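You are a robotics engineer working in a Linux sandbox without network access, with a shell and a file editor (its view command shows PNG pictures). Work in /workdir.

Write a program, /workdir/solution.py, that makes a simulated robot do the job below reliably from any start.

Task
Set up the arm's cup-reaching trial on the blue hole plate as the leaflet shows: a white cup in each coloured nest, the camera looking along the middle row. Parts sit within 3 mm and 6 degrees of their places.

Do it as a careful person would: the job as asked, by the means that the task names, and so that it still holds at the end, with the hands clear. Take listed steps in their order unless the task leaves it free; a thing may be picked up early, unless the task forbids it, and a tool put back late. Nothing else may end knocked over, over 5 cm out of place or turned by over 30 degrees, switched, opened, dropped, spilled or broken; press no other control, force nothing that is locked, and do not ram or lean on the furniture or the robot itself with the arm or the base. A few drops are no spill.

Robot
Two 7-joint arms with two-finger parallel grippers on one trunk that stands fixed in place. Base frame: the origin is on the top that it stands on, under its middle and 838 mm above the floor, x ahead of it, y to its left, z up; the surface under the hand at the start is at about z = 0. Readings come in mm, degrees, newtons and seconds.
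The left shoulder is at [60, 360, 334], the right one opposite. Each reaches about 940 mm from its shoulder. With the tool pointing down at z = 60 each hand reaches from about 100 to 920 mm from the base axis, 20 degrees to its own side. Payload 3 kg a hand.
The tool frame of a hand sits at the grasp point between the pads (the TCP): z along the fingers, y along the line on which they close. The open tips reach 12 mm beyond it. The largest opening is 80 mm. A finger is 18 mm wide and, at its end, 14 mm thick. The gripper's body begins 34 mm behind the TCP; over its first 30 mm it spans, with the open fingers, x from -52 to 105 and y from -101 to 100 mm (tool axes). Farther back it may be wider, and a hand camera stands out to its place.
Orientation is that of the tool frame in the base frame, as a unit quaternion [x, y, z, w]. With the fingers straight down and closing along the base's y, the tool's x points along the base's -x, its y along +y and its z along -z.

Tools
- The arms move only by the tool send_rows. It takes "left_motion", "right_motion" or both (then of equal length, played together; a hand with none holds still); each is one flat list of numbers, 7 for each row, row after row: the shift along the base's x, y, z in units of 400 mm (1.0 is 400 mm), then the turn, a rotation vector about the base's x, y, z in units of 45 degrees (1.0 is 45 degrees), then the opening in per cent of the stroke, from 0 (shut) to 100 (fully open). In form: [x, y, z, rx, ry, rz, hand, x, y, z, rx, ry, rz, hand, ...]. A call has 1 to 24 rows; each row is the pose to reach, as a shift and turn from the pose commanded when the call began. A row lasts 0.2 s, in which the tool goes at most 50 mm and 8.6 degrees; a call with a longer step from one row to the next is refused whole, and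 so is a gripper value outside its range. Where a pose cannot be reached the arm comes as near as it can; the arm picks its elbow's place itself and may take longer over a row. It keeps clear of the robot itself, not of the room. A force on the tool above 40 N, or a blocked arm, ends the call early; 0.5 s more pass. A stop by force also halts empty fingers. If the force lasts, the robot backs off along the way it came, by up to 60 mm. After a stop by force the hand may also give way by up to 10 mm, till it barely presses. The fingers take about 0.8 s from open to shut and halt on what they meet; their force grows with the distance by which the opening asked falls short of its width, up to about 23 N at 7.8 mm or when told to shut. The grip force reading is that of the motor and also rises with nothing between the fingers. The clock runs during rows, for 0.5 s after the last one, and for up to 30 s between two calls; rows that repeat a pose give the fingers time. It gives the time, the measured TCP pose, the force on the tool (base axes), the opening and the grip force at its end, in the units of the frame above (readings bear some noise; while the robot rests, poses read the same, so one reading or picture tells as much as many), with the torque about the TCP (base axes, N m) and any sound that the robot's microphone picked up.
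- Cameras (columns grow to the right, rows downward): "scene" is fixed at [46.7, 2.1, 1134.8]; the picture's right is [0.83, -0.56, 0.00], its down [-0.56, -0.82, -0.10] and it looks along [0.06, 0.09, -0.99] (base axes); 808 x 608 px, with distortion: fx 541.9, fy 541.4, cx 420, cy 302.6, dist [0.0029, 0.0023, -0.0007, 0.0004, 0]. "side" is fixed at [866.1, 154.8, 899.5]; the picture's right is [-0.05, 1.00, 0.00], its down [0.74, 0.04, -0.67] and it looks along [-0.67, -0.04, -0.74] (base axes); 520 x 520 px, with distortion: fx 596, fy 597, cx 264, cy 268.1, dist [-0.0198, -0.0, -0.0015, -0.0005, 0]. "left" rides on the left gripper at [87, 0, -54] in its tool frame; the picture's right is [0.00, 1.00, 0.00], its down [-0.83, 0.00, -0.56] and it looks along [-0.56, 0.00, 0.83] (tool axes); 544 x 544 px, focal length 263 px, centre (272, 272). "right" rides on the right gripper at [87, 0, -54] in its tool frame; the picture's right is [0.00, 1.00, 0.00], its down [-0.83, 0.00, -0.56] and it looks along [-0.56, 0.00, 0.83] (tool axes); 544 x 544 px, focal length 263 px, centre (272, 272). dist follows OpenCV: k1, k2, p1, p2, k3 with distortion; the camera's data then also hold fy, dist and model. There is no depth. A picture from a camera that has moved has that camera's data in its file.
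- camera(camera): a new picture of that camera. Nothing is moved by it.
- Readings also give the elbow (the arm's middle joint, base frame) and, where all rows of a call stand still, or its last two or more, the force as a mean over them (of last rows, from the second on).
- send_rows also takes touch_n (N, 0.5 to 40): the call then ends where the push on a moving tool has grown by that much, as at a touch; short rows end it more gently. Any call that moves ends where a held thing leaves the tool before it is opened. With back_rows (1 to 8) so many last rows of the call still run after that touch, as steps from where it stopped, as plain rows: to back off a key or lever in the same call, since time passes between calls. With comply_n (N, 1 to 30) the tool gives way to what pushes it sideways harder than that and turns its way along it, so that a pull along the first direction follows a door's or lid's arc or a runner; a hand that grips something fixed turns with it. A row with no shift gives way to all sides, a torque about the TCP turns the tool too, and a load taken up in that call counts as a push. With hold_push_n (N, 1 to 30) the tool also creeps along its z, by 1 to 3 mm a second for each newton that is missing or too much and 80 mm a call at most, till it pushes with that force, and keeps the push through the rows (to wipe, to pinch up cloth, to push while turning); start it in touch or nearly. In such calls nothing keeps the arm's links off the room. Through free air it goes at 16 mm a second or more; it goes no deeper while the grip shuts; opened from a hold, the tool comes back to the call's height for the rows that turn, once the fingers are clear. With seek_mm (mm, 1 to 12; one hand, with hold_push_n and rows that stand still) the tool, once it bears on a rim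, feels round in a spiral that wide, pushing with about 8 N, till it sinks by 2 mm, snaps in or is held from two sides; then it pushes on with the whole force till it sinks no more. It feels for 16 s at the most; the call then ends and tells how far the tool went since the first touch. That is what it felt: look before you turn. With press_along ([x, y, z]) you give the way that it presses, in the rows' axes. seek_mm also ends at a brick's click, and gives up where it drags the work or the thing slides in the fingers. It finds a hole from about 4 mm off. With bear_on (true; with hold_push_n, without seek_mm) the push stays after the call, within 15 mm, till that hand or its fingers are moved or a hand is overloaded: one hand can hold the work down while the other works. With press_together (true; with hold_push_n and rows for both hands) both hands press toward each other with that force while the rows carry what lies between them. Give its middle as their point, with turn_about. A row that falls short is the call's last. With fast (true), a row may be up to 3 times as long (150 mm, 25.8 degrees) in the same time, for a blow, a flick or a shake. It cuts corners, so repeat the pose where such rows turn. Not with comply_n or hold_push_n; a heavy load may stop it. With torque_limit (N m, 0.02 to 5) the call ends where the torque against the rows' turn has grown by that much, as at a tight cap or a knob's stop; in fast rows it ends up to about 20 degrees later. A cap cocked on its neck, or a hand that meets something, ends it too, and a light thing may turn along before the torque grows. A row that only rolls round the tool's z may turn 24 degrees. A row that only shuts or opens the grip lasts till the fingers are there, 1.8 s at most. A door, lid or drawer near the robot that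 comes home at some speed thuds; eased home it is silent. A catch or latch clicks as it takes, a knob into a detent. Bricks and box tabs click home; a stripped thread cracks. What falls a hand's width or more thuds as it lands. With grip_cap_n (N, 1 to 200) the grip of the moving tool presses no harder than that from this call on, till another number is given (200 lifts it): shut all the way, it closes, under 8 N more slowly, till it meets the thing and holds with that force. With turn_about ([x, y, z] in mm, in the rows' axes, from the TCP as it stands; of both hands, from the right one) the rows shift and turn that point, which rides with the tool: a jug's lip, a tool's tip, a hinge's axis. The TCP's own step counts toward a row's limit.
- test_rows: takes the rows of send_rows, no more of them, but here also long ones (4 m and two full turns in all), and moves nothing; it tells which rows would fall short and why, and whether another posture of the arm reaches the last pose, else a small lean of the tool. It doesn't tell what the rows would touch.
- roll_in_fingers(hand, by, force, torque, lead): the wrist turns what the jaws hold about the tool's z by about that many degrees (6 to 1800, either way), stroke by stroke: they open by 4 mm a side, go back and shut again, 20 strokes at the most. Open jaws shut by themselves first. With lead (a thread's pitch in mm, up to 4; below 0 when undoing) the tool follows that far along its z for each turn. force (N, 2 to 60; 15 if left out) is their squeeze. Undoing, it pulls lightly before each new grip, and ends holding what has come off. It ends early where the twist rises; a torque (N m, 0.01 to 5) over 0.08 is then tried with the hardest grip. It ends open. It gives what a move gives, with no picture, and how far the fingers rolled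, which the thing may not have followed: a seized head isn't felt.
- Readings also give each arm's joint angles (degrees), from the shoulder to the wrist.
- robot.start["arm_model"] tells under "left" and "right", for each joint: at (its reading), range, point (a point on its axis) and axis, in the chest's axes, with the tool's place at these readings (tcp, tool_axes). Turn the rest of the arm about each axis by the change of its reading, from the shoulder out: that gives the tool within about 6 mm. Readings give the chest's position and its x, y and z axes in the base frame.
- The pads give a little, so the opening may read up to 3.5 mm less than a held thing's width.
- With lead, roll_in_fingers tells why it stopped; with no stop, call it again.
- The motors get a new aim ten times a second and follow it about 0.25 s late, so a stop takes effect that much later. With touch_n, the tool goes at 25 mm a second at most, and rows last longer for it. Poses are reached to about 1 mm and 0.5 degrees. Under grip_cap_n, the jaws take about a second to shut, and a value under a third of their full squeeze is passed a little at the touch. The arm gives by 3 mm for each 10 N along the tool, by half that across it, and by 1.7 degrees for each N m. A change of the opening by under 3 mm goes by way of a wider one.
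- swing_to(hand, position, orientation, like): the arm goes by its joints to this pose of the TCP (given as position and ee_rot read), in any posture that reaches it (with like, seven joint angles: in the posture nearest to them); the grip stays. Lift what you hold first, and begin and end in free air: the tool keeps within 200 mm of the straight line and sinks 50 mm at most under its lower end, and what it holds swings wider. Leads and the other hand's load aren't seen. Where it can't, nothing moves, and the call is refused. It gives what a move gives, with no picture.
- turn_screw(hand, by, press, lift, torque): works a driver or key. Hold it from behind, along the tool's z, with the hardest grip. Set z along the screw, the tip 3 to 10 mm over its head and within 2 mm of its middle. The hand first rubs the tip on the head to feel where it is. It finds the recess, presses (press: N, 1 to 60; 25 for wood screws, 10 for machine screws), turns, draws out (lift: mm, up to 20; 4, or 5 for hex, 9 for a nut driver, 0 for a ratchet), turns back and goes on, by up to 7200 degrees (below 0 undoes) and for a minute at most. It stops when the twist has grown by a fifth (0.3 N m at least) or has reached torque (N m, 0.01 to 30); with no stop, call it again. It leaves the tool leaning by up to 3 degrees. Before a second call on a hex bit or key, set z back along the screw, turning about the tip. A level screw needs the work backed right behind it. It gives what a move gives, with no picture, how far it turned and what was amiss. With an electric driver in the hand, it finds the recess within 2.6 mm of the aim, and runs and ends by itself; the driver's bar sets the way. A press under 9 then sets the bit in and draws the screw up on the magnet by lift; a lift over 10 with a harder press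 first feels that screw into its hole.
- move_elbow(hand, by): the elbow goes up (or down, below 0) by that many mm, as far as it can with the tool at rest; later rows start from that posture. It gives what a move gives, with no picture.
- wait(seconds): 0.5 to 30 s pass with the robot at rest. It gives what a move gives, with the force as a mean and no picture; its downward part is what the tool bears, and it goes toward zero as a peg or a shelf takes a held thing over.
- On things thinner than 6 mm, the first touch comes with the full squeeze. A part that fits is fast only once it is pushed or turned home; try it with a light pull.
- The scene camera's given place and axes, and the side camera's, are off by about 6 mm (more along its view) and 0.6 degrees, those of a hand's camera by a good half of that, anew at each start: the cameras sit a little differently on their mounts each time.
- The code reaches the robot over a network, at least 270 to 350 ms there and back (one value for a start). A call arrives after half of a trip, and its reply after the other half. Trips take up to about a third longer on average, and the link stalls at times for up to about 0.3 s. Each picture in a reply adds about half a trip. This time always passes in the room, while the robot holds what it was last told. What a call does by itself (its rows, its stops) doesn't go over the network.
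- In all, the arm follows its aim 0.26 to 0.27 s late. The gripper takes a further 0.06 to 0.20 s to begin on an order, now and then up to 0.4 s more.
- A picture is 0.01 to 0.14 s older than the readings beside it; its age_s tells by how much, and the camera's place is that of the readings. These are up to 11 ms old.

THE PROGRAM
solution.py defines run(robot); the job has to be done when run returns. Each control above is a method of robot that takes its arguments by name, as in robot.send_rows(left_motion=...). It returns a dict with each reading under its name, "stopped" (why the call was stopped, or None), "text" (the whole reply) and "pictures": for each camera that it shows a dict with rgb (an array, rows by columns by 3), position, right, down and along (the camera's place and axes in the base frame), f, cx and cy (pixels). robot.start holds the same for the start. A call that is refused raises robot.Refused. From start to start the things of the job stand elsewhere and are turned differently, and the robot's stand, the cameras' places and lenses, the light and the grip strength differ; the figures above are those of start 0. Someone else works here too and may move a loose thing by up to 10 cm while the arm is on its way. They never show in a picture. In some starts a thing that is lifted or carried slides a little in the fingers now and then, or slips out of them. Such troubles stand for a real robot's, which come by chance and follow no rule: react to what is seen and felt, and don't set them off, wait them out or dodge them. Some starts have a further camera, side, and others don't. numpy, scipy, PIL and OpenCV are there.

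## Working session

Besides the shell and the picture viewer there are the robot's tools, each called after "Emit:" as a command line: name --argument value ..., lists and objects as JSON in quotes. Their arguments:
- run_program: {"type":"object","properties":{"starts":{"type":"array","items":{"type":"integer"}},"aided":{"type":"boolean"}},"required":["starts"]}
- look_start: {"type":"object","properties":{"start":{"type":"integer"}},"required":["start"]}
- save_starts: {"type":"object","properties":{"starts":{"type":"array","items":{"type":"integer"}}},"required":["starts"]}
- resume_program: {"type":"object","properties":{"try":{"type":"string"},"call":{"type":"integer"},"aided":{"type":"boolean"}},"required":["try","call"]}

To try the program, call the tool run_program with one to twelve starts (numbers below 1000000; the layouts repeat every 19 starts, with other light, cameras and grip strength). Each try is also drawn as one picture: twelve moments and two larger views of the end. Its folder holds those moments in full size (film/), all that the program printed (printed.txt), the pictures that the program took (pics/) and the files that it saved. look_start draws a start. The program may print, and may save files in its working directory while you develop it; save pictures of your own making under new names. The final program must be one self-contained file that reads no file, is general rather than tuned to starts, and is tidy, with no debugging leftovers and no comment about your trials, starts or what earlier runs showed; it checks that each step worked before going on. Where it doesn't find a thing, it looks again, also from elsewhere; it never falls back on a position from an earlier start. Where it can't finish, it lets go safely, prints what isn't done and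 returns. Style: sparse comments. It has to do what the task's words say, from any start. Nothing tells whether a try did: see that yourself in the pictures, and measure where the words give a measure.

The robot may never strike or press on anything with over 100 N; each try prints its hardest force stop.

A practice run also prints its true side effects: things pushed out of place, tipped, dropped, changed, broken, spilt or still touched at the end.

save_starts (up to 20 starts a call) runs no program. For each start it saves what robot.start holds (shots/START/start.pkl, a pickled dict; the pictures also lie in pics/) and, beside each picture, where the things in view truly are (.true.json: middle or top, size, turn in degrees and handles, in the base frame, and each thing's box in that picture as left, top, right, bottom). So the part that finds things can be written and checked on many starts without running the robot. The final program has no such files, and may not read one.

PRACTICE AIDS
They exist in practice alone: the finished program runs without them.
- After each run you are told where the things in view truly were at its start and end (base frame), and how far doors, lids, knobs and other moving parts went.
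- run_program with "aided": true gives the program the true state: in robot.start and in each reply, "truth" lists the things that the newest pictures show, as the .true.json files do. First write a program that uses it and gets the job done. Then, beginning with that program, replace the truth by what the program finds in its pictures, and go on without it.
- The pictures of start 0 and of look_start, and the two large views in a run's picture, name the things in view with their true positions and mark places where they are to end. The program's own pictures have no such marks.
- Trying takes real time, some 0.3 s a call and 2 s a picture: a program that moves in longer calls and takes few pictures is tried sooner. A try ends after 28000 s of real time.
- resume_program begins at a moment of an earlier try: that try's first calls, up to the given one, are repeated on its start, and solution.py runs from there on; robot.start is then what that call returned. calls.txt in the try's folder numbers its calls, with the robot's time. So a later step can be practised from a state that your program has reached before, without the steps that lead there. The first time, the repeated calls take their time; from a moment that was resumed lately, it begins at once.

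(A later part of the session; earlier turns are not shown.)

```bash
cd /workdir; cat src/10_geo.py
```

```text
"""Builds the cup-reaching trial on the hole plate, step by step as the leaflet shows. Units: mm, radians."""
import collections
import contextlib
import functools
import heapq
import itertools
import traceback  #DEV

import cv2
import numpy as np
from scipy import ndimage
from scipy.optimize import least_squares
from scipy.spatial.transform import Rotation as Rot

rad = np.radians
UP = np.array([0., 0., 1.])


def unit(v):
    return v / (np.linalg.norm(v, axis=-1, keepdims=True) + 1e-12)


def turn(axis, angle):
    angle = np.asarray(angle, float)
    R = np.zeros(angle.shape + (3, 3))
    i, j = (axis + 1) % 3, (axis + 2) % 3
    R[..., axis, axis] = 1
    R[..., i, i] = R[..., j, j] = np.cos(angle)
    R[..., j, i] = np.sin(angle)
    R[..., i, j] = -np.sin(angle)
    return R


def pose(p=(0, 0, 0), R=np.eye(3)):
    p = np.asarray(p, float)
    T = np.zeros(np.broadcast_shapes(p.shape[:-1], R.shape[:-2]) + (4, 4))
    T[..., :3, :3], T[..., :3, 3], T[..., 3, 3] = R, p, 1
    return T


def spin(axis, angle):
    return pose(R=turn(axis, angle))


def carry(T, points):
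    return points @ np.swapaxes(T[..., :3, :3], -1, -2) + T[..., None, :3, 3]


def spot(T, point):
    return T[..., :3, :3] @ np.asarray(point, float) + T[..., :3, 3]


def raised(T, height):
    return pose(np.multiply.outer(height, UP)) @ T


def backed(T, length):
    return T @ pose(np.multiply.outer(length, -UP))


def gap(A, B):
    return B[:3, 3] - A[:3, 3], Rot.from_matrix(B[:3, :3] @ A[:3, :3].T).as_rotvec()


def apart(A, B):
    return np.linalg.norm(B[:3, 3] - A[:3, 3])


def tilt(T):
    return np.arccos(np.clip(T[..., 2, 2], -1, 1))


def pointing_down(yaw, pitch=0.):
    return turn(2, yaw) @ turn(1, np.pi - np.asarray(pitch))


def box(low, high, T=np.eye(4)):
    return T @ pose(np.add(low, high) / 2), np.subtract(high, low) / 2


def rod(radius, z0, z1, T=np.eye(4)):
    return T @ pose((0, 0, (z0 + z1) / 2)), np.array([radius, (z1 - z0) / 2])


def ball(radius, centre):
    return pose(centre), np.array([radius])


def distance(solids, points, within=100.):
    """Signed distance from each point to the nearest box, rod or ball, exact up to `within`."""
    flat = np.ascontiguousarray(points.reshape(-1, 3).T, np.float32)
    best = np.full(flat.shape[1], within, np.float32)
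    low, high = flat.min(1), flat.max(1)
    for T, half in solids:
        if np.linalg.norm(np.clip(T[:3, 3], low, high) - T[:3, 3]) > np.linalg.norm(half) + within:
            continue
        local = np.abs(T[:3, :3].T.astype(np.float32) @ (flat - T[:3, 3:].astype(np.float32)))
        if len(half) < 3:
            round_axes = 4 - len(half)
            local = np.vstack([np.sqrt((local[:round_axes] ** 2).sum(0)), local[round_axes:]])
        local -= half[:, None].astype(np.float32)
        np.minimum(best, np.sqrt((np.maximum(local, 0) ** 2).sum(0)) + np.minimum(local.max(0), 0), out=best)
    return best.reshape(points.shape[:-1])


# ---------------------------------------------------------------- the robot's build

SIDE = {'left': 1, 'right': -1}
OTHER = {'left': 'right', 'right': 'left'}
PARKED = rad([-22, -33, 0, 118, 0, 95, -22])
LOW = rad([-164, -99, -164, 38, -164, -14, -209])
HIGH = rad([164, 99, 164, 174, 164, 179, 119])
LINKS = np.array([(0, 0, 0), (0, 0, 316), (82.5, 0, 0), (-82.5, 0, 384), (0, 0, 0), (-88, 0, 0), (0, 0, 207)])
LINK_BALLS = {
    1: [(0, -68, 0, 62), (0, 0, 0, 62), (0, 68, 0, 62), (0, 35, 70, 62), (0, 0, 130, 60)],
    2: [(0, 0, -130, 60), (25, 20, -70, 60), (82.5, 55, 0, 58), (82.5, 0, 0, 58), (82.5, -55, 0, 58)],
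    3: [(-45, -30, 45, 60), (-82.5, 0, 105, 60)],
    4: [(0, 0, -225, 58), (0, 35, -185, 48), (0, 72, -135, 36), (0, 82, -90, 36), (0, 78, -45, 44), (0, 72, 0, 56)],
    5: [(0, 10, 0, 52), (-45, 5, 0, 48), (-88, 0, -55, 48), (-88, 0, -10, 48), (-88, 0, 30, 46)],
}
ARM_RADII = np.concatenate([np.array(balls, float)[:, 3] for balls in LINK_BALLS.values()])
UPPER_ARM, FREE_ARM, FOREARM, WRIST = slice(0, 7), slice(5, None), slice(12, None), slice(16, None)
PALM = np.array(
    [(x, y, -46, 12) for x in (-9, 9) for y in np.linspace(-88, 88, 13)]
    + [(x, y, -38, 4) for x in (-15, 15) for y in (-96, 96)] + [(0, y, -78, 27) for y in np.linspace(-76, 76, 7)]
    + [(-41, y, z, 13) for y in (-6, 6) for z in (-56, -76)]
    + [(95, 0, -68, 23), (70, 0, -80, 10), (50, 0, -88, 10), (0, 0, -112, 40), (0, 0, -142, 46)]
    + [(0, y, -128, 30) for y in (-66, 66)])
FINGER = np.array([(x, y, z, 3) for x in (-6, 0, 6) for y in (3, 11.5) for z in (-4, 2.5, 9)]
                  + [(x, y, z, r) for x in (-4, 4) for y, z, r in ((15, -13, 6), (19, -21, 7), (21, -29, 7))])
FINGER_OUTLINES = [np.array([(x, y, z) for x in (-10, 10) for y, z in corners], float) for corners in (
    [(-1, 13), (15, 13), (19, -9), (-1, -9)], [(3, -8), (19, -8), (30, -28), (30, -40), (6, -40)])]
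PALM_OUTLINE = np.array([(20, y, z) for y in (-110, 110) for z in (-30, -60)], float)
HAND_CAMERA = pose((87, 0, -54), np.array([[0, -.827, -.562], [1, 0, 0], [0, -.562, .827]]))
TRUNK = [rod(56, 0, 48), box((-105, -29, 45), (82, 29, 96)), rod(26, 0, 900, pose((-10, 0, 90), turn(1, -.19)))]


def hand_balls(width):
    finger = FINGER + (0, width / 2, 0, 0)
    return np.vstack([finger, finger * (1, -1, 1, 1), PALM])


def shoulder(hand):
    return np.array([60., 360 * SIDE[hand], 334])


def pedestal(hand):
    foot = pose(shoulder(hand) * (1, 1, 0))
    return [rod(62, 0, 300, foot), rod(76, 0, 60, foot), box((-155, -82, 0), (0, 82, 80), foot)]


def frames(hand, q):
    """The frame after each joint, and the tool's."""
    p, R, out = np.zeros(q.shape[:-1] + (3,)) + shoulder(hand), np.eye(3), []
    for k in range(7):
        R = R @ (turn(1, q[..., k]) if k % 2 else turn(2, -SIDE[hand] * q[..., k]))
        out.append(pose(p, R))
        p = p + R @ LINKS[k]
    return out + [pose(p, R)]


def arm_centres(hand, links):
    mirror = (1, -SIDE[hand], 1)
    return np.concatenate([carry(links[k], np.array(balls)[:, :3] * mirror) for k, balls in LINK_BALLS.items()], -2)


def limit_room(q):
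    return np.minimum(q - LOW, HIGH - q).min(-1)


def postures(hand, T):
    """Joint angles that give this tool pose, sampled along the last joint."""
    s = -SIDE[hand]
    q7 = np.linspace(LOW[6], HIGH[6], 132)
    F = T[:3, :3] @ turn(2, -s * q7)
    d = T[:3, 3] - 207 * F[..., 2] + 88 * F[..., 0] - shoulder(hand)
    e = np.einsum('nij,ni->nj', F, d)
    u, v = np.hypot(82.5, 316), np.hypot(82.5, 384)
    with np.errstate(invalid='ignore'):
        q4 = np.arccos(((d * d).sum(-1) - u * u - v * v) / (2 * u * v)) + np.arcsin(82.5 / u) + np.arcsin(82.5 / v)
        a = 82.5 * np.cos(q4) - 316 * np.sin(q4) - 82.5
        b = 82.5 * np.sin(q4) + 316 * np.cos(q4) + 384
        roll = np.arcsin(-e[:, 1] / a)
    out = []
    for q5 in (roll, np.pi - roll):
        q6 = np.arctan2(a * np.cos(q5), b) - np.arctan2(e[:, 0], e[:, 2])
        M = F @ turn(1, -q6) @ turn(2, -q5) @ turn(1, -q4)
        for flip in (1, -1):
            q1 = np.arctan2(flip * M[:, 1, 2], flip * M[:, 0, 2])
            q2 = flip * np.arccos(np.clip(M[:, 2, 2], -1, 1))
            q3 = np.arctan2(flip * M[:, 2, 1], -flip * M[:, 2, 0])
            out.append(np.stack([s * q1, q2, s * q3, q4, s * q5, q6, q7], -1))
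    middle = (LOW + HIGH) / 2
    q = (np.vstack(out) - middle + np.pi) % (2 * np.pi) - np.pi + middle
    return q[limit_room(q) > rad(2)]


def follow(hand, q, path):
    """The postures that the controller goes through along a path of tool poses, from each posture in q."""
    out = []
    for T in path:
        for _ in range(2):
            links = frames(hand, q)
            tool = links[7]
            axes = np.stack([links[k][:, :3, 1] if k % 2 else -SIDE[hand] * links[k][:, :3, 2] for k in range(7)], 1)
            levers = tool[:, None, :3, 3] - np.stack([link[:, :3, 3] for link in links[:7]], 1)
            J = np.concatenate([np.cross(axes, levers), 300 * axes], 2)
            twist = np.cross(tool[:, :3, :3], T[:3, :3], axisa=1, axisb=0).sum(1) / 2
            error = np.concatenate([T[:3, 3] - tool[:, :3, 3], 300 * twist], 1)
            q = q + (J @ np.linalg.solve(np.swapaxes(J, 1, 2) @ J + 4 * np.eye(6), error[..., None]))[..., 0]
        out.append(np.where(np.linalg.norm(error, axis=1, keepdims=True) < 4, q, LOW - 1))
    return np.stack(out, 1)
```

```bash
cd /workdir; cat src/60_plan.py
```

```text
# ---------------------------------------------------------------- choosing a grasp

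STANDOFF, LIFT, RUN_UP = 70., 60., 7.
EASY = 4.5
PUSH_GRID, BLOCKED = level_grid(np.arange(-200, 201, 10), np.arange(-200, 201, 10), 0), 99.
SPINS = spin(2, rad(np.arange(0, 360, 15)))
PARKED_ARM = {hand: arm_solids(hand, PARKED, ARMS_APART) for hand in SIDE}
NEAR_PEDESTALS = [(T, half + 40) for T, half in PEDESTALS]
Grasp = collections.namedtuple('Grasp', 'cost hold width key places place_costs')
Plan = collections.namedtuple('Plan', 'cost hand hold width opening entry')
NO_PLAN = Plan(np.inf, *[None] * 5)


def body_room(shape, holds, balls):
    """How far the hand stays from the part's own turned body."""
    points = carry(holds, balls[:, :3])
    across = np.hypot(points[..., 0], points[..., 1])[..., None] - shape.stretches[0]
    return (np.hypot(across, points[..., 2:] - shape.stretches[1]).min(-1) - balls[:, 3]).min(-1)


@functools.cache
def ways_to_hold(shape):
    """For each width: tool poses in the shape's frame that close along its y, with their pitches and costs."""
    out = []
    for width, low, high in shape.grips:
        deep = [high - 26] * (high - low > 50)
        heights = [*np.linspace(low + 4, high - 4, 2 + int((high - low) / 9)), *deep]
        pitch, height, back = np.array(list(itertools.product(range(-170, 181, 10), heights, (0, 4, 7)))).T
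        holds = pose(np.outer(height, UP), pointing_down(0, rad(pitch))) @ pose(np.outer(-back, UP))
        line = carry(np.linalg.inv(holds), np.outer(np.arange(low + .5, high), UP))
        overlap = ((np.abs(line[..., 0]) < 8) & (line[..., 2] > -6) & (line[..., 2] < 10.5)).sum(1)
        clear = (body_room(shape, holds, hand_balls(width + 2)) > -.5) & (body_room(shape, holds, PALM) > 6)
        usable = clear & (overlap >= 7) & ((back == 0) | (np.abs(pitch) > 25))
        shallow = ((14 - high + height).clip(0) + 7 * (height > max(deep, default=high))) * (np.abs(pitch) < 35)
        cost = (2.5 * (1 - overlap / 16).clip(0) + .015 * back ** 2 + .012 * np.abs(height - shape.middle[2])
                + .06 * shallow)
        out.append((width, holds[usable], pitch[usable], cost[usable]))
    return out


def hand_costs(tools, opening, solids, wanted=True, steepest=rad(86), margin=2.):
    """The cost of having the hand at each tool pose, with its straight ways back and up. The table is solids[0]."""
    balls = hand_balls(opening)
    lean = np.arccos(np.clip(-tools[..., 2, 2], -1, 1))
    live = (lean < steepest) & wanted
    low, room = np.zeros(live.shape), np.full(live.shape, 20.)
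    if live.any():
        low[live] = ball_room(solids[:1], tools[live], balls)
    live &= low > margin + .4
    for move, length in [(backed, 0.)] + [(move, length) for length in (15., 35., 65.) for move in (backed, raised)]:
        if live.any():
            on_the_way = ball_room(solids[1:], move(tools[live], length), balls, 62) - .04 * length
            room[live] = np.minimum(room[live], on_the_way)
            live &= room > margin
    return np.where(live, (lean / rad(45)) ** 2 + 3 * (1 - room / 12).clip(0) ** 2 + (1 - low / 8).clip(0), np.inf)


def station(hand, T, solids, near, way_in):
    """The cost and the posture from which the arm goes straight in to T, and can leave back or up."""
    paths = {move: move(T, np.linspace(0, length, 4)) for move, length in ((backed, STANDOFF), (raised, LIFT))}
    if ball_room(PARKED_ARM[OTHER[hand]], np.concatenate(list(paths.values())), PALM).min() < 10:
        return np.inf, None
    Q, solids = postures(hand, T), solids + PARKED_ARM[OTHER[hand]]
    costs = awkwardness(Q) + .2 * swing_time(Q, near)
    order = np.argsort(costs)[:180:3]
    order = order[arm_room(hand, Q[order], solids) > 0] if len(order) else order
    if not len(order):
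        return np.inf, None
    order = order[np.unique(np.linspace(0, 1, 7) ** 2 * (len(order) - 1) // 1).astype(int)]
    ways = {move: follow(hand, Q[order], path[1:]) for move, path in paths.items()}
    passed = np.concatenate(list(ways.values()), 1)
    jerk = np.max([np.abs(np.diff(way, axis=1, prepend=Q[order, None])).max((1, 2)) for way in ways.values()], 0)
    room = arm_room(hand, passed, solids).min(1)
    costs = costs[order] + .5 * awkwardness(passed).max(1) + 20 * (jerk - rad(9)).clip(0) + .25 * (6 - room).clip(0)
    costs[(room < 0) | (jerk > rad(16))] = np.inf
    return costs.min(), ways[way_in][costs.argmin(), -1]


def cheapest(known_costs, further_cost, patience):
    """The best of options whose further costs are slow to work out: its cost, its index and what came with it."""
    best, left = (np.inf, None, None), 8 * patience
    for k in np.argsort(known_costs):
        if known_costs[k] >= best[0] - .4 or left == 0:
            break
        cost, result = further_cost(k)
        left -= 1
        if known_costs[k] + cost < best[0]:
            best, left = (known_costs[k] + cost, k, result), patience
    return best


def best_station(hand, tools, costs, solids, near, way_in):
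    return cheapest(costs, lambda k: station(hand, tools[k], solids, near, way_in), 12)


def level_spin(T):
    """The turn about a part's axis that brings its y level."""
    return spin(2, np.arctan2(T[2, 1], T[2, 0]) if tilt(T) > .05 else 0.)


def grasp_options(name, T, targets, solids, spare, steepest):
    """Grasps that leave the hand room at T and at a target. A single target is keyed: its heading counts."""
    keyed, spins, options = len(targets) == 1, level_spin(T) @ SPINS, []
    lens = lens_solids(name, T)
    for width, holds, pitches, hold_costs in ways_to_hold(SHAPES[name]):
        picks, places = T @ spins @ holds[:, None], (targets @ spins if keyed else targets) @ holds[:, None]
        wanted = ball_room(lens, picks, hand_balls(width)) > 3
        wanted &= (-places[..., 2, 2] > np.cos(steepest)).any(1, keepdims=True)
        pick_costs = hand_costs(picks, width + spare, solids + lens, wanted, steepest) + hold_costs[:, None]
        pick_costs += .3 * (1 + picks[..., :3, 0] @ T[:3, 1]) * bool(lens)
        wanted = np.isfinite(pick_costs) if keyed else np.isfinite(pick_costs).any(1, keepdims=True)
        place_costs = hand_costs(places, width + spare, solids, wanted, steepest)
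        costs = pick_costs + (place_costs if keyed else place_costs.min(1, keepdims=True))
        for pitch, j in itertools.product(np.unique(pitches), range(len(spins))):
            k = np.where(pitches == pitch, costs[:, j], np.inf).argmin()
            ends = slice(j, j + 1) if keyed else slice(None)
            if pitches[k] == pitch and costs[k, j] < np.inf:
                options.append(Grasp(costs[k, j], spins[j] @ holds[k], width, (width, k, j * keyed), places[k, ends],
                                     place_costs[k, ends] - place_costs[k, ends].min()))
    return options


def plan_move(name, T, targets, solids, postures_now, failures):
    """The best grasp that takes a part from T to one of the target poses."""
    def setback(tool):
        """A change of arms costs a little. A grasp like one that has failed costs much, and is dropped in the end."""
        gaps = [gap(tool, other) for other_hand, other in failures if other_hand == hand]
        failed = sum(np.exp(-3 * twist @ twist - shift @ shift / 2000) for shift, twist in gaps)
        return .6 * (np.abs(postures_now[hand] - PARKED).max() < .1) + 3 * failed if failed < 2.5 else np.inf

    def arm_cost(k):
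        grasp = grasps[k]
        if placing.get(grasp.key) == np.inf:
            return np.inf, None
        cost, entry = station(hand, T @ grasp.hold, solids, postures_now[hand], backed)
        if cost < np.inf and grasp.key not in placing:
            placing[grasp.key] = best_station(hand, grasp.places, grasp.place_costs, solids, entry, raised)[0]
        return cost + placing.get(grasp.key, 0), entry

    best = NO_PLAN
    for spare, steepest, surcharge, good_enough in ((14, 35, 0, 3.5), (14, 86, 0, 6), (8, 86, 1.2, np.inf)):
        grasps = grasp_options(name, T, targets, solids, spare, rad(steepest))
        for hand in SIDE:
            placing, known = {}, np.array([surcharge + grasp.cost + setback(T @ grasp.hold) for grasp in grasps])
            cost, k, entry = cheapest(np.where(known < best.cost - .4, known, np.inf), arm_cost, 40)
            if cost < best.cost:
                best = Plan(cost, hand, grasps[k].hold, grasps[k].width, grasps[k].width + spare, entry)
        if best.cost < good_enough:
            break
    return best


def lift_cost(name, T, solids):
    """How hard it is for a hand to take a part straight up from where it is; under EASY it has fair room."""
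    if ball_room(solids, raised(T, np.arange(PEG + 2, 120, 8)), part_balls(name)).min() < 1:
        return np.inf
    return min((grasp.cost for grasp in grasp_options(name, T, T[None], solids, 12, rad(75))), default=np.inf)


def pushing_poses(name, T, way):
    """Tool poses that have the closed fingertips just behind a part that is to go this way."""
    points, body, fingers = carry(T, part_balls(name)[:, :3]), part_solids(name, T), hand_balls(0)[:-len(PALM)]
    low, high = points.min(0), points.max(0)
    leans = [np.eye(3)] + [turn(2, heading) @ turn(1, lean) @ turn(2, -heading)
                           for heading in rad(np.arange(0, 360, 45)) for lean in rad([15, 30, 45])]
    turns = np.array(leans)[:, None] @ pointing_down(np.arctan2(way[1], way[0]) + rad([0, 90, 180, 270]))
    tools = backed(pose((low + high) * (.5, .5, 0), turns.reshape(-1, 3, 3)), 9.)
    highest, tips = spot(T, SHAPES[name].middle)[2] + 8, carry(tools, fingers[:, :3])[..., 2].min(1) - 3
    heights = [z for z in (low[2] + 4, low[2] + 9, DECK + 2.4, low[2] + 28) if low[2] < z < highest]
    tools = raised(tools, np.subtract.outer(heights, tips)).reshape(-1, 4, 4)
    run_up = pose(np.outer(np.arange(-100, 0, 2), way))
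    touching = ball_room(body, run_up[:, None] @ tools, fingers) < 0
    tools = run_up[touching.argmax(0)] @ tools
    return pose(-RUN_UP * way) @ tools[touching.any(0) & (ball_room(body, tools, PALM) > 8)]


def way_out(name, T, solids):
    """For each shift of a part on PUSH_GRID: the push still needed for an easy grasp, or BLOCKED."""
    def least_cost(tools, opening, wanted, enough):
        tools = tools[hand_costs(tools, opening, solids[:1], steepest=rad(46)) < np.inf]
        least = np.where(wanted, np.inf, 0)
        for tool in np.random.default_rng(0).permutation(tools)[:60]:
            least = np.minimum(least, hand_costs(shifts @ tool, opening, solids + NEAR_PEDESTALS, least > enough))
        return np.where(wanted, least, np.inf)

    shape, balls, shifts = SHAPES[name], part_balls(name), pose(PUSH_GRID)
    below = spot(T, shape.middle) * (1, 1, 0) + (carry(T, balls[:, :3])[:, 2].min() - 4) * UP
    free = ball_room(solids + PEDESTALS, shifts @ raised(T, 2.), balls) > -1.5
    free &= distance(solids, below + PUSH_GRID) < 0
    elsewhere = free & (np.linalg.norm(PUSH_GRID, axis=2) > 25) & (below[0] + PUSH_GRID[..., 0] > 40)
    costs = np.where(free, BLOCKED - 1, BLOCKED)
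    for width, holds, _, _ in ways_to_hold(shape):
        tools = (T @ level_spin(T) @ SPINS[:, None] @ holds).reshape(-1, 4, 4)
        tools = tools[(tilt(tools) > rad(145)) & (ball_room(lens_solids(name, T), tools, hand_balls(width + 14)) > 2)]
        costs = np.minimum(costs, 2 * least_cost(tools, width + 14, elsewhere, .3))
    ways = around(1, 0, rad(np.arange(0, 360, 45)))
    able = [least_cost(pushing_poses(name, T, way), 0, free & (costs > 1), BLOCKED) < np.inf for way in ways]
    for _, (way, can) in itertools.product(PUSH_GRID, zip(ways, able)):
        onward = ndimage.shift(costs, -way[:2].round(), order=0, cval=BLOCKED)
        costs = np.where(can, np.minimum(costs, onward + .5), costs)
    return costs


def plan_push(name, T, solids, postures_now, failures):
    """A push with the fingertips that brings a part nearer to the open: hand, entry posture, first pose, stroke."""
    headings = rad(np.arange(0, 360, 15))
    shifts = around(np.c_[[30., 55., 85., 120.]], 0, headings).reshape(-1, 3)
    cells = np.int32((np.multiply.outer(np.linspace(.1, 1, 10), shifts) - PUSH_GRID[0, 0]) / 10 + .5)
    passed = way_out(name, T, solids)[cells[..., 0], cells[..., 1]]
    slant = np.abs(unit(shifts) @ T[:3, 2] * np.cross(unit(shifts), T[:3, 2])[:, 2])
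    ranks = np.where(passed.max(0) < BLOCKED, passed[-1] + np.linalg.norm(shifts, axis=1) * (.01 + .04 * slant), np.inf)
    for shift in shifts[np.argsort(ranks)[:min(40, np.isfinite(ranks).sum())]]:
        starts, stroke = pushing_poses(name, T, unit(shift)), shift + RUN_UP * unit(shift)
        costs = hand_costs(starts, 0, solids + part_solids(name, T)) + .04 * starts[:, 2, 3]
        for share in np.linspace(.2, 1, 5):
            costs += hand_costs(pose(share * stroke) @ starts, 0, solids, np.isfinite(costs)) / 5
        options = {hand: best_station(hand, starts, costs, solids, postures_now[hand], backed) for hand in SIDE}
        for hand, (_, k, entry) in sorted(options.items(), key=lambda option: option[1][0]):
            if k is not None and all(other != hand or apart(failed, starts[k]) > 15 for other, failed in failures):
                way = np.concatenate([backed(starts[k], np.arange(STANDOFF, 0, -15)),
                                      pose(np.outer(np.linspace(0, 1, 9), stroke)) @ starts[k]])
                if arm_room(hand, follow(hand, entry[None], way), solids + PARKED_ARM[OTHER[hand]]).min() > 0:
                    return hand, entry, starts[k], stroke


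def roomiest(places, rooms, least, count, spacing):
    chosen = []
    while len(chosen) < count and rooms.max() > least:
        chosen.append(places[rooms.argmax()])
        rooms = np.where(np.linalg.norm(places - chosen[-1], axis=1) < spacing, 0, rooms)
    return pose(np.reshape(chosen, (-1, 1, 3)))


def standing_places(name, world):
    """Upright poses well clear of the other parts and of the trial: in a spare hole or, for a cup, on the table."""
    shape, others = SHAPES[name], world.clutter(name) + world.trial()
    places = carry(world.plate, ALL_HOLES - PEG * UP) if shape.peg else world.open_ground(shape.radius + 3)
    rooms = distance(others, places + 20 * UP, 130) - .05 * np.linalg.norm(places - world.plate[:3, 3], axis=1)
    return (roomiest(places, rooms, shape.radius, 10, 50) @ SPINS[::2]).reshape(-1, 4, 4)


def lying_places(name, world, T, for_long, lean=90):
    """Targets in which a part rests in the open, leaning about so much; the trial camera's lens stays as in T."""
    shape = SHAPES[name]
    lean, height = min(shape.rests, key=lambda rest: abs(rest[0] - lean))
    rest, rolls = pose(height * UP, turn(1, rad(lean))) @ pose(-shape.middle), SPINS[::2 if lean == 180 else 12]
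    if name == 'camera':
        rest, rolls = rest @ level_spin(rest) @ level_spin(T).T, SPINS[:1]
        rest = raised(rest, -carry(rest, part_balls(name)[:, :3])[:, 2].min())
    places = world.open_ground(np.hypot(shape.middle[2] * .7, shape.radius) + 3)
    rooms = distance(world.clutter(name) + world.trial() * for_long, places + 10 * UP, 170)
    rooms = rooms + places[:, 2] - .1 * np.linalg.norm(places - world.plate[:3, 3], axis=1)
    return [place[0] @ SPINS[(3 * k + j) % 24] @ rest @ rolls for k in (0, 2, 6, 4, 1, 7, 3, 5)
            for j, place in enumerate(roomiest(places, rooms, shape.middle[2] + 15, 4, 110))]
```

```bash
cd /workdir; cat src/70_job.py
```

```text
# ---------------------------------------------------------------- the job

SURVEY = {'right': [(355, -135, 180), (370, -270, 100), (265, -135, 60), (220, 45, 0)],
          'left': [(355, 90, 180), (400, 270, -150), (355, 440, -120), (265, 270, -90), (260, 150, -10)]}
MOST_MOVES = 80


class Stuck(Exception):
    """The job cannot be finished."""


def first(options):
    return next(filter(None, options), None)


class Job:
    def __init__(self, robot):
        self.robot, self.world = robot, World()
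        self.arms = {hand: Arm(robot, hand) for hand in SIDE}
        self.arm, self.rng = self.arms['right'], np.random.default_rng(0)
        self.grip = self.plan = self.source = self.targets = None
        self.failures, self.moved, self.cleared, self.camera_views = [], [], [], []
        self.unsure = True

    # ---- getting about

    def postures(self):
        return {hand: arm.q for hand, arm in self.arms.items()}

    def obstacles(self, arm):
        other = self.arms[OTHER[arm.hand]]
        return self.world.solids() + arm_solids(other.hand, other.q, ARMS_APART)

    def rise(self, arm, height):
        """Lifts the tool straight up toward this height, as far as the arm goes freely."""
        path = raised(arm.tool, np.arange(15., height - arm.tool[2, 3] + 15, 15))
        if len(path):
            solids, other = [] if self.world.plate is None else walls(self.world.plate), self.arms[OTHER[arm.hand]]
            room = ball_room(arm_solids(other.hand, other.q), path, PALM)
            free = arm_room(arm.hand, follow(arm.hand, arm.q[None], path)[0], solids) > -12
            free &= room > min(room[0] - 2, 30)
            if free[0]:
                arm.slide(path[free.cumprod().sum() - 1], 25)

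    def park(self, arm):
        if np.abs(arm.q - PARKED).max() > .1:
            arm.travel(PARKED, self.obstacles(arm))

    def use(self, hand):
        self.park(self.arms[OTHER[hand]])
        self.arm = self.arms[hand]
        return self.arm

    # ---- looking

    def picture(self, arm):
        other, world = self.arms[OTHER[arm.hand]], self.world
        reply = self.robot.camera(camera=arm.hand)
        view = View(reply['pictures'][arm.hand], arm.hand, arm.width, world.mounts[arm.hand],
                    arm_solids(arm.hand, arm.q)[:12] + arm_solids(other.hand, other.q))
        if world.plate is not None:
            world.calibrate([view])
        self.camera_views = self.camera_views[-11:] + [view]
        DEV_LOG(self, arm, view, reply)  #DEV
        return view

    def sweep(self, round_number):
        """Takes pictures from all over the table; each later round takes them from other places."""
        views = []
        for hand in sorted(SIDE, key=lambda hand: hand != self.arm.hand):
            arm = self.use(hand)
            for x, y, yaw in SURVEY[hand]:
                solids = self.obstacles(arm)
                for doubt in (round_number > 0, 1, 1, 1):
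                    shift = doubt * self.rng.uniform(-1, 1, 3) * (60, 60, 50)
                    low = 50 * doubt * (self.world.leaflet is not None)
                    T = pose((x + shift[0], y + shift[1], 302 - low), pointing_down(rad(yaw + shift[2]), rad(-17)))
                    q = arm.best_posture(T, solids) if ball_room(solids, T, hand_balls(80)) > 15 else None
                    if q is not None:
                        break
                try:
                    if q is not None:
                        arm.travel(q, solids)
                        if arm.opening < 70:
                            arm.set_fingers(80)
                        views.append(self.picture(arm))
                except Trouble as trouble:
                    print(trouble)
        return views

    def survey(self):
        """Finds the plate, the leaflet's stand and every part."""
        world, world.views = self.world, []
        for round_number in range(4):
            world.views = world.views[-9:] + self.sweep(round_number)
            world.find_furniture()
            if world.plate is not None and world.leaflet is not None:
                world.search(DOUBTFUL - .02 * round_number)
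                if not world.missing():
                    self.unsure = False
                    return
        lacking = ['plate'] if world.plate is None else ['leaflet'] if world.leaflet is None else world.missing()
        raise Stuck(f'I cannot find the {", ".join(lacking)}')

    def check(self, name):
        """Takes a close picture, to see that the parts in it are still there, and tells exactly where this one is."""
        view, world = self.picture(self.arm), self.world
        tracks = {other: world.track(other, view, other == name) for other in {name, *world.tops()}}
        for other, (T, score) in tracks.items():  #DEV
            if score is not None: print('   track', other, round(score, 2), gap(world.parts[other], T)[0].round(1), '<--' * (other == name))  #DEV
        gone = [other for other, (_, score) in tracks.items()
                if score is not None and score < (GONE if other == name else GONE / 1.8)]
        if gone:
            self.camera_views = [view]
            for other in gone:
                world.lose(other)
            raise Trouble(f'not where expected: {", ".join(gone)}')
        return tracks[name][0]

    def check_lens(self):
        """Looks at the trial camera from in front of its lens, and notes where it points."""
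        world, T = self.world, self.world.parts['camera']
        front = np.arctan2(T[1, 1], T[0, 1])
        outlooks = itertools.product(rad(np.arange(-60, 61, 15)), rad([0, 15, 30]), (60, 90))
        yaws, pitches, backs = np.array(list(outlooks)).T
        tools = pose(spot(T, (0, 0, 55)), pointing_down(front + yaws, pitches)) @ pose(np.outer(-backs, UP))
        for hand in (self.arm.hand, OTHER[self.arm.hand]):
            costs = hand_costs(tools, self.arms[hand].opening, world.solids()) + yaws ** 2 - 2 * pitches
            _, k, _ = best_station(hand, tools, costs, world.solids(), self.arms[hand].q, backed)
            if k is not None:
                arm = self.use(hand)
                arm.travel(arm.best_posture(tools[k], self.obstacles(arm)), self.obstacles(arm))
                seen = fit_lens(self.check('camera'), self.camera_views[-1:], world.hiding('camera'))[0]
                world.parts['camera'] = pose(T[:3, 3], seen[:3, :3])
                print('   lens check', np.degrees(gap(self.world.plate, self.world.parts['camera'])[1]))  #DEV
                return

    # ---- taking and setting down

    def holding(self):
        return self.world.held is not None and abs(self.arm.width - self.plan.width + 1) < 5

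    def keep_hold(self):
        if not self.holding():
            raise Trouble(f'the {self.world.held} slipped out')

    def take(self, name, plan, targets):
        print('MOVE', name, plan.hand, round(plan.cost, 1), 'to', targets[0, :3, 3].round(), len(targets), 'hold', plan.hold[:3, 3].round(), np.degrees(np.arccos(np.clip(-plan.hold[2, 2], -1, 1))).round(), 'open', plan.opening)  #DEV
        world, arm, self.plan, self.targets = self.world, self.use(plan.hand), plan, targets
        self.failures.append((plan.hand, world.parts[name] @ plan.hold))
        arm.travel(plan.entry, self.obstacles(arm))
        arm.set_fingers(plan.opening)
        expected = world.parts[name]
        T = self.check(name)
        T = world.parts[name] = fit_lens(T, self.camera_views, world.hiding(name), 25)[0] if name == 'camera' else T
        tool = aligned(expected, T[:3, 2], np.zeros(3))
        tool = pose(T[:3, 3], tool[:3, :3]) @ plan.hold
        if ball_room(lens_solids(name, T), tool, hand_balls(plan.width)) < 1:
            raise Trouble('the lens is in the way of the fingers')
        self.unsure = True
        arm.slide(tool, touch_n=4)
        if apart(arm.tool, tool) > 5:
            arm.slide(backed(tool, STANDOFF))
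            raise Trouble(f'the hand met something on its way to the {name}')
        arm.settle(tool, 1.8)
        arm.set_fingers(0, grip_cap_n=14 if SHAPES[name] is CUP else 200)
        world.held, self.source = name, (tool, world.parts.pop(name))
        self.grip = squared(np.linalg.inv(arm.tool) @ T, name == 'camera')
        if not self.holding():
            arm.set_fingers(plan.opening)
            arm.slide(backed(tool, STANDOFF))
            raise Trouble(f'the fingers did not close on the {name} as they should')
        balls = part_balls(name)
        arm.load = np.c_[carry(self.grip, balls[:, :3]), balls[:, 3] + 1]
        if not arm.slide(raised(tool, LIFT), 10) or not self.holding():
            raise Trouble(f'the {name} did not come up')
        self.failures.pop()
        self.moved.append(name)
        if name == world.trapped:
            world.trapped, self.cleared = None, []

    def push(self, name, hand, entry, start, stroke):
        print('PUSH', name, hand, start[:3, 3].round(), stroke.round(), np.degrees(np.pi - tilt(start)).round())  #DEV
        world, arm = self.world, self.use(hand)
        self.cleared.append(name)
        arm.set_fingers(0)
        self.failures.append((hand, start))
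        arm.travel(entry, self.obstacles(arm))
        self.failures.pop()
        T = self.check(name)
        start = pose(spot(T - world.parts[name], SHAPES[name].middle)) @ start
        self.unsure = True
        if arm.slide(start, touch_n=3):
            arm.slide(pose(stroke) @ start, touch_n=6)
            world.parts[name] = pose(gap(start, arm.tool)[0] * (.9, .9, 0)) @ T
        arm.slide(raised(pose(-4 * unit(stroke)) @ arm.tool, LIFT), 12)

    def hover(self, targets):
        """Carries the held part over the best of the targets, and returns that one."""
        arm, world = self.arm, self.world
        tools = targets @ np.linalg.inv(self.grip)
        costs = hand_costs(tools, self.plan.opening - 2, world.solids(), steepest=rad(90), margin=.6)
        if world.held == 'camera':
            costs += np.arccos(np.clip(targets[:, :3, 1] @ world.plate[:3, 1], -1, 1))
        for _, failed in self.failures:
            costs += [2 * np.exp(-3 * np.sum(gap(tool, failed)[1] ** 2)) for tool in tools]
        _, k, q = best_station(arm.hand, tools, costs, world.solids(), arm.q, raised)
        if k is None:
            return None
        self.failures.append((arm.hand, tools[k]))
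        arm.travel(q, self.obstacles(arm))
        self.failures.pop()
        self.keep_hold()
        grip = self.grip  #DEV
        self.grip = fit_in_hand(world.held, arm.tool, self.grip, self.picture(arm), world.hiding())
        print('   in hand', *np.round(DEV_FITS, 2), gap(grip, self.grip)[0].round(1), np.degrees(gap(grip, self.grip)[1]).round(1))  #DEV
        return targets[k] if tilt(targets[k]) < .1 else self.laid_down(tools[k], targets[k])

    def laid_down(self, tool, target):
        """Where the held part comes to lie if the hand keeps its planned turn, however the part has moved in it."""
        T, points = tool @ self.grip, part_balls(self.world.held)[:, :3]
        return raised(T, max(carry(target, points)[:, 2].min() - carry(T, points)[:, 2].min(), 1 - self.hand_room(T)))

    def hand_room(self, target):
        return ball_room(self.world.solids(), target @ np.linalg.inv(self.grip), hand_balls(self.plan.opening - 2))

    def lower(self, target, socket):
        """Sets the held part down at the target, and tells how far short of it the part stays."""
        arm = self.arm
        tool = target @ np.linalg.inv(self.grip)
        over = raised(tool, (socket or 9 * (target[2, 3] > 30)) + 4)
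        if arm.slide(over, touch_n=4):
            arm.settle(over, .8)
        self.keep_hold()
        arm.stay(11, hold_push_n=8 if socket else 4, press_along=[0, 0, -1])
        if socket and arm.tool[2, 3] - tool[2, 3] > 3:
            arm.stay(4, hold_push_n=12, seek_mm=4, press_along=[0, 0, -1])
        arm.aim = arm.tool
        self.keep_hold()
        print('   lowered', gap(tool, arm.tool)[0].round(1))  #DEV
        return arm.tool[2, 3] - tool[2, 3]

    def slid_down(self, miss):
        """Whether a part that seems to have stopped short is seen to hang lower in the fingers by as much."""
        world, tool, view = self.world, self.arm.tool, self.picture(self.arm)
        as_grasped, as_slid = (fit_held(world.held, tool, raised(tool @ self.grip, -drop), view, world.hiding())[1]
                               for drop in (0., miss))
        print('   slid down?', round(miss, 1), round(as_grasped, 2), round(as_slid, 2))  #DEV
        return as_slid > max(as_grasped + .05, GONE)

    def release(self):
        arm, world = self.arm, self.world
        name, T, wide = world.held, arm.tool @ self.grip, min(self.plan.width + 34, 80)
        room = ball_room(world.solids(), backed(arm.tool, np.arange(0, STANDOFF, 10)), hand_balls(wide)).min()
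        arm.set_fingers(wide if room > 7 else self.plan.opening, grip_cap_n=200)
        world.held, arm.load, world.parts[name] = None, NO_LOAD, T
        self.camera_views = [] if name == 'camera' else self.camera_views
        if not arm.slide(backed(arm.tool, STANDOFF), 14):
            raise Trouble(f'the hand met something as it left the {name}')

    def put(self, targets):
        """Puts the held part at one of the targets. False if it is still in the hand."""
        world, name, asides = self.world, self.world.held, iter((0, 3.5, -3.5))
        for _ in range(3):
            try:
                target = self.hover(targets)
            except Refusal:
                continue
            if target is None:
                return False
            if self.hand_room(target) < .3:
                continue
            socket = SHAPES[name].peg * (tilt(target) < .1)
            aside = np.cross(self.arm.tool[:3, 1], UP) * (next(asides) if socket else 0)
            miss = self.lower(pose(aside) @ target, socket)
            if miss < (9.5 if socket else 6 if tilt(target) < .1 else 20) or self.slid_down(miss):
                self.release()
                world.parts[name] = target
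                found = self.check(name)
                seated = socket and alike(SHAPES[name], target, found, 7 if abs(miss) < 2.5 else 3.5, rad(5))
                world.parts[name] = target if seated else found
                self.unsure = abs(miss) > 3.5
                return True
            self.failures.append((self.arm.hand, self.arm.tool))
            self.arm.slide(raised(self.arm.tool, 40), 10)
        return False

    def put_anywhere(self):
        world, name = self.world, self.world.held
        tool, T = self.source
        back = self.laid_down(tool, T)
        for targets in [standing_places(name, world), *lying_places(name, world, back, True), T[None], back[None]]:
            if len(targets) and self.put(targets):
                return
        raise Stuck(f'I find no place for the {name}')

    # ---- deciding

    def plan_for(self, name, targets, T=None, without=()):
        T = self.world.parts[name] if T is None else T
        if not len(targets):
            return NO_PLAN
        return plan_move(name, T, targets, self.world.solids(name, *without), self.postures(), self.failures)

    def graspable(self, name):
        return self.plan_for(name, self.world.parts[name][None]).hand

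    def way_aside(self, name):
        world, T = self.world, self.world.parts[name]
        if not self.graspable(name):
            return None
        lying, tried = lying_places(name, world, T, True), 4 * self.moved.count(name)
        choices = [standing_places(name, world)] + (lying[tried:] + lying[:tried])[:8]
        for targets in choices + lying_places(name, world, T, True, 180)[:4 * (tilt(T) > rad(150))]:
            plan = self.plan_for(name, targets)
            if plan.hand:
                return functools.partial(self.take, name, plan, targets)

    def way_home(self, name, step):
        """The next move that brings the part nearer to its place: straight there, or to where it is better to grasp."""
        world, seat = self.world, self.world.seat(step)

        def straight(T):
            best = self.plan_for(name, seat[None], T) if name == 'camera' else NO_PLAN, seat[None]
            if not best[0].hand or best[0].cost > 5 and apart(seat, T) >= 5:
                plan = self.plan_for(name, seat @ SPINS, T)
                if plan.cost + 1.5 < best[0].cost:
                    best = plan, seat @ SPINS
            return best

        T = world.parts[name]
        best = straight(T)
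        bar = best[0].cost - 2
        may_regrasp = tilt(T) > rad(45) and (best[0].hand or self.graspable(name))
        for targets in lying_places(name, world, T, False) if may_regrasp else []:
            if bar < 7.5:
                break
            onward = straight(targets[0])[0].cost
            plan = self.plan_for(name, targets) if onward < bar else NO_PLAN
            if plan.hand:
                best, bar = (plan, targets), onward - .5
        return best[0].hand and functools.partial(self.take, name, *best)

    def neighbours(self, name, among, points, reach):
        middles = {other: spot(self.world.parts[other], SHAPES[other].middle) for other in among if other != name}
        spans = {other: min(np.hypot(*(middle - point)[:2]) for point in points) for other, middle in middles.items()}
        return sorted((other for other in spans if spans[other] < reach), key=spans.get)

    def in_the_way(self, name, step):
        """A part that rests on this one, blocks the step's place, or would be shut in by the step."""
        world, seat = self.world, self.world.seat(step)
        if name not in world.tops():
            return max(world.stack(name), key=lambda other: world.parts[other][2, 3])
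        for other in self.neighbours(name, world.unplaced(), [seat[:3, 3]], 110):
            T, solids = world.parts[other], world.solids(name, other)
            if ball_room(part_solids(other, T), raised(seat, np.arange(0, 100, 8)), part_balls(name)).min() < 2.5:
                return other
            afterwards = lift_cost(other, T, solids + part_solids(name, seat))
            if afterwards > EASY and afterwards > lift_cost(other, T, solids) + 1:
                return other

    def part_for(self, step):
        world = self.world
        names = [name for name in world.parts if name.startswith(STEPS[step][0]) and name not in world.placed()]
        return min(names, key=lambda name: (name not in world.tops(), apart(world.parts[name], world.seat(step))))

    def way_by_push(self, name):
        if self.cleared.count(name) < 10:
            push = plan_push(name, self.world.parts[name], self.world.solids(name), self.postures(), self.failures)
            return push and functools.partial(self.push, name, *push)

    def dig_out(self, name):
        """For a part that no hand gets at: moves a loose neighbour, pushes the part, or else takes a tower down."""
        world, T, world.trapped = self.world, self.world.parts[name], name
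        tops = self.neighbours(name, world.tops(), [spot(T, SHAPES[name].middle)], 170)
        loose = [top for top in tops if top in world.unplaced()]
        in_vain = {top: lift_cost(name, T, world.solids(name, *world.stack(top))) > EASY for top in tops}
        tops = [top for top in tops if top not in self.cleared]
        tops.sort(key=lambda top: (in_vain[top], top not in loose))
        easy = [top for top in tops if top in loose and not in_vain[top]]
        for other in easy + [name] + [top for top in tops if top not in easy]:
            move = other != name and self.way_aside(other)
            if move:
                self.cleared.append(other)
            move = move or other in loose + [name] and self.way_by_push(other)
            if move:
                return move

    def make_room(self, name, step):
        """Moves the loose part that is most in the way, or this one itself, into the open; they take turns."""
        world, seat = self.world, self.world.seat(step)
        if self.way_aside(name):
            near = self.neighbours(name, world.unplaced(), [world.parts[name][:3, 3], seat[:3, 3]], 170)
            near.sort(key=lambda other: self.plan_for(name, seat @ SPINS, without=[other]).cost)
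            return first(self.way_aside(other) for other in sorted(near[:1] + [name] + near[1:], key=self.moved.count))

    def next_move(self, steps):
        step, name = steps[0], self.part_for(steps[0])
        other = self.world.trapped
        if other == name or other not in self.world.unplaced():
            other = self.in_the_way(name, step)
            for twin in steps[1:]:
                if other == STEPS[twin][0] and name.endswith('nest') and other.endswith('nest'):
                    step, name = twin, other
                    other = self.in_the_way(name, step)
        move = (other and (self.way_aside(other) or self.dig_out(other))
                or self.way_home(name, step) or self.make_room(name, step) or self.dig_out(name))
        if not move:
            raise Stuck(f'I find no way to grasp the {name}')
        return move

    def deliver(self):
        name = self.world.held
        if not self.put(self.targets):
            self.put_anywhere()
        if name == 'camera' and tilt(self.world.parts[name]) < .1:
            self.check_lens()

    def steps_left(self):
        return [step for step in range(len(STEPS)) if self.world.plate is None or not self.world.occupant(step)]

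    def recover(self):
        """After trouble: keeps what is still held, and draws the hand up out of the parts."""
        arm, world = self.arm, self.world
        if world.held and not self.holding():
            world.held, arm.load, self.unsure = None, NO_LOAD, True
            arm.set_fingers(self.plan.opening, grip_cap_n=200)
        self.unsure |= bool(world.missing())
        self.rise(arm, 200 + 60 * bool(world.held))

    def build(self):
        for arm in self.arms.values():
            self.rise(arm, 330)
            if arm.tool[0, 3] > 520:
                arm.slide(pose((500, arm.tool[1, 3], 350), arm.tool[:3, :3]))
        inspected = False
        for _ in range(MOST_MOVES):
            try:
                if not self.world.held:
                    if self.unsure or not (self.steps_left() or inspected):
                        self.survey()
                        inspected = True
                    if not self.steps_left():
                        return
                    inspected = False
                    self.next_move(self.steps_left())()
                if self.world.held:
                    self.deliver()
            except Trouble as trouble:
                print(trouble)
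                self.recover()
        raise Stuck('too many moves went wrong')

    def let_go(self):
        """Sets down whatever is still held, and takes both hands out of the way."""
        for action in (self.put_anywhere, self.set_down_here):
            with contextlib.suppress(Trouble, Stuck):
                if self.holding():
                    action()
        for arm in sorted(self.arms.values(), key=lambda arm: arm is not self.arm):
            with contextlib.suppress(Trouble):
                self.rise(arm, 220)
                self.park(arm)

    def set_down_here(self):
        self.arm.slide(raised(self.arm.tool, -self.arm.tool[2, 3]), touch_n=3)
        self.release()


def squared(grip, keep_heading):
    """A part's pose in the tool's frame, once the pads have centred it between them."""
    pivot = np.array([0, 0, -grip[:3, 3] @ grip[:3, 2]])
    grip = aligned(grip, grip[:3, 2] * (1, 0, 1), pivot)
    grip[1, 3] = 0
    return grip if keep_heading else grip @ spin(2, -np.arctan2(grip[1, 0], grip[1, 1]))


def run(robot):
    job = Job(robot)
    try:
        job.build()
    except Exception as reason:
        traceback.print_exc()  #DEV
        print(f'Giving up: {reason}.')
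        print('Not done:', ', '.join(STEPS[step][0] for step in job.steps_left()) or 'the last check')
    else:
        print('The trial is set up.')
    finally:
        job.let_go()
        DEV_SAVE(job)  #DEV
```

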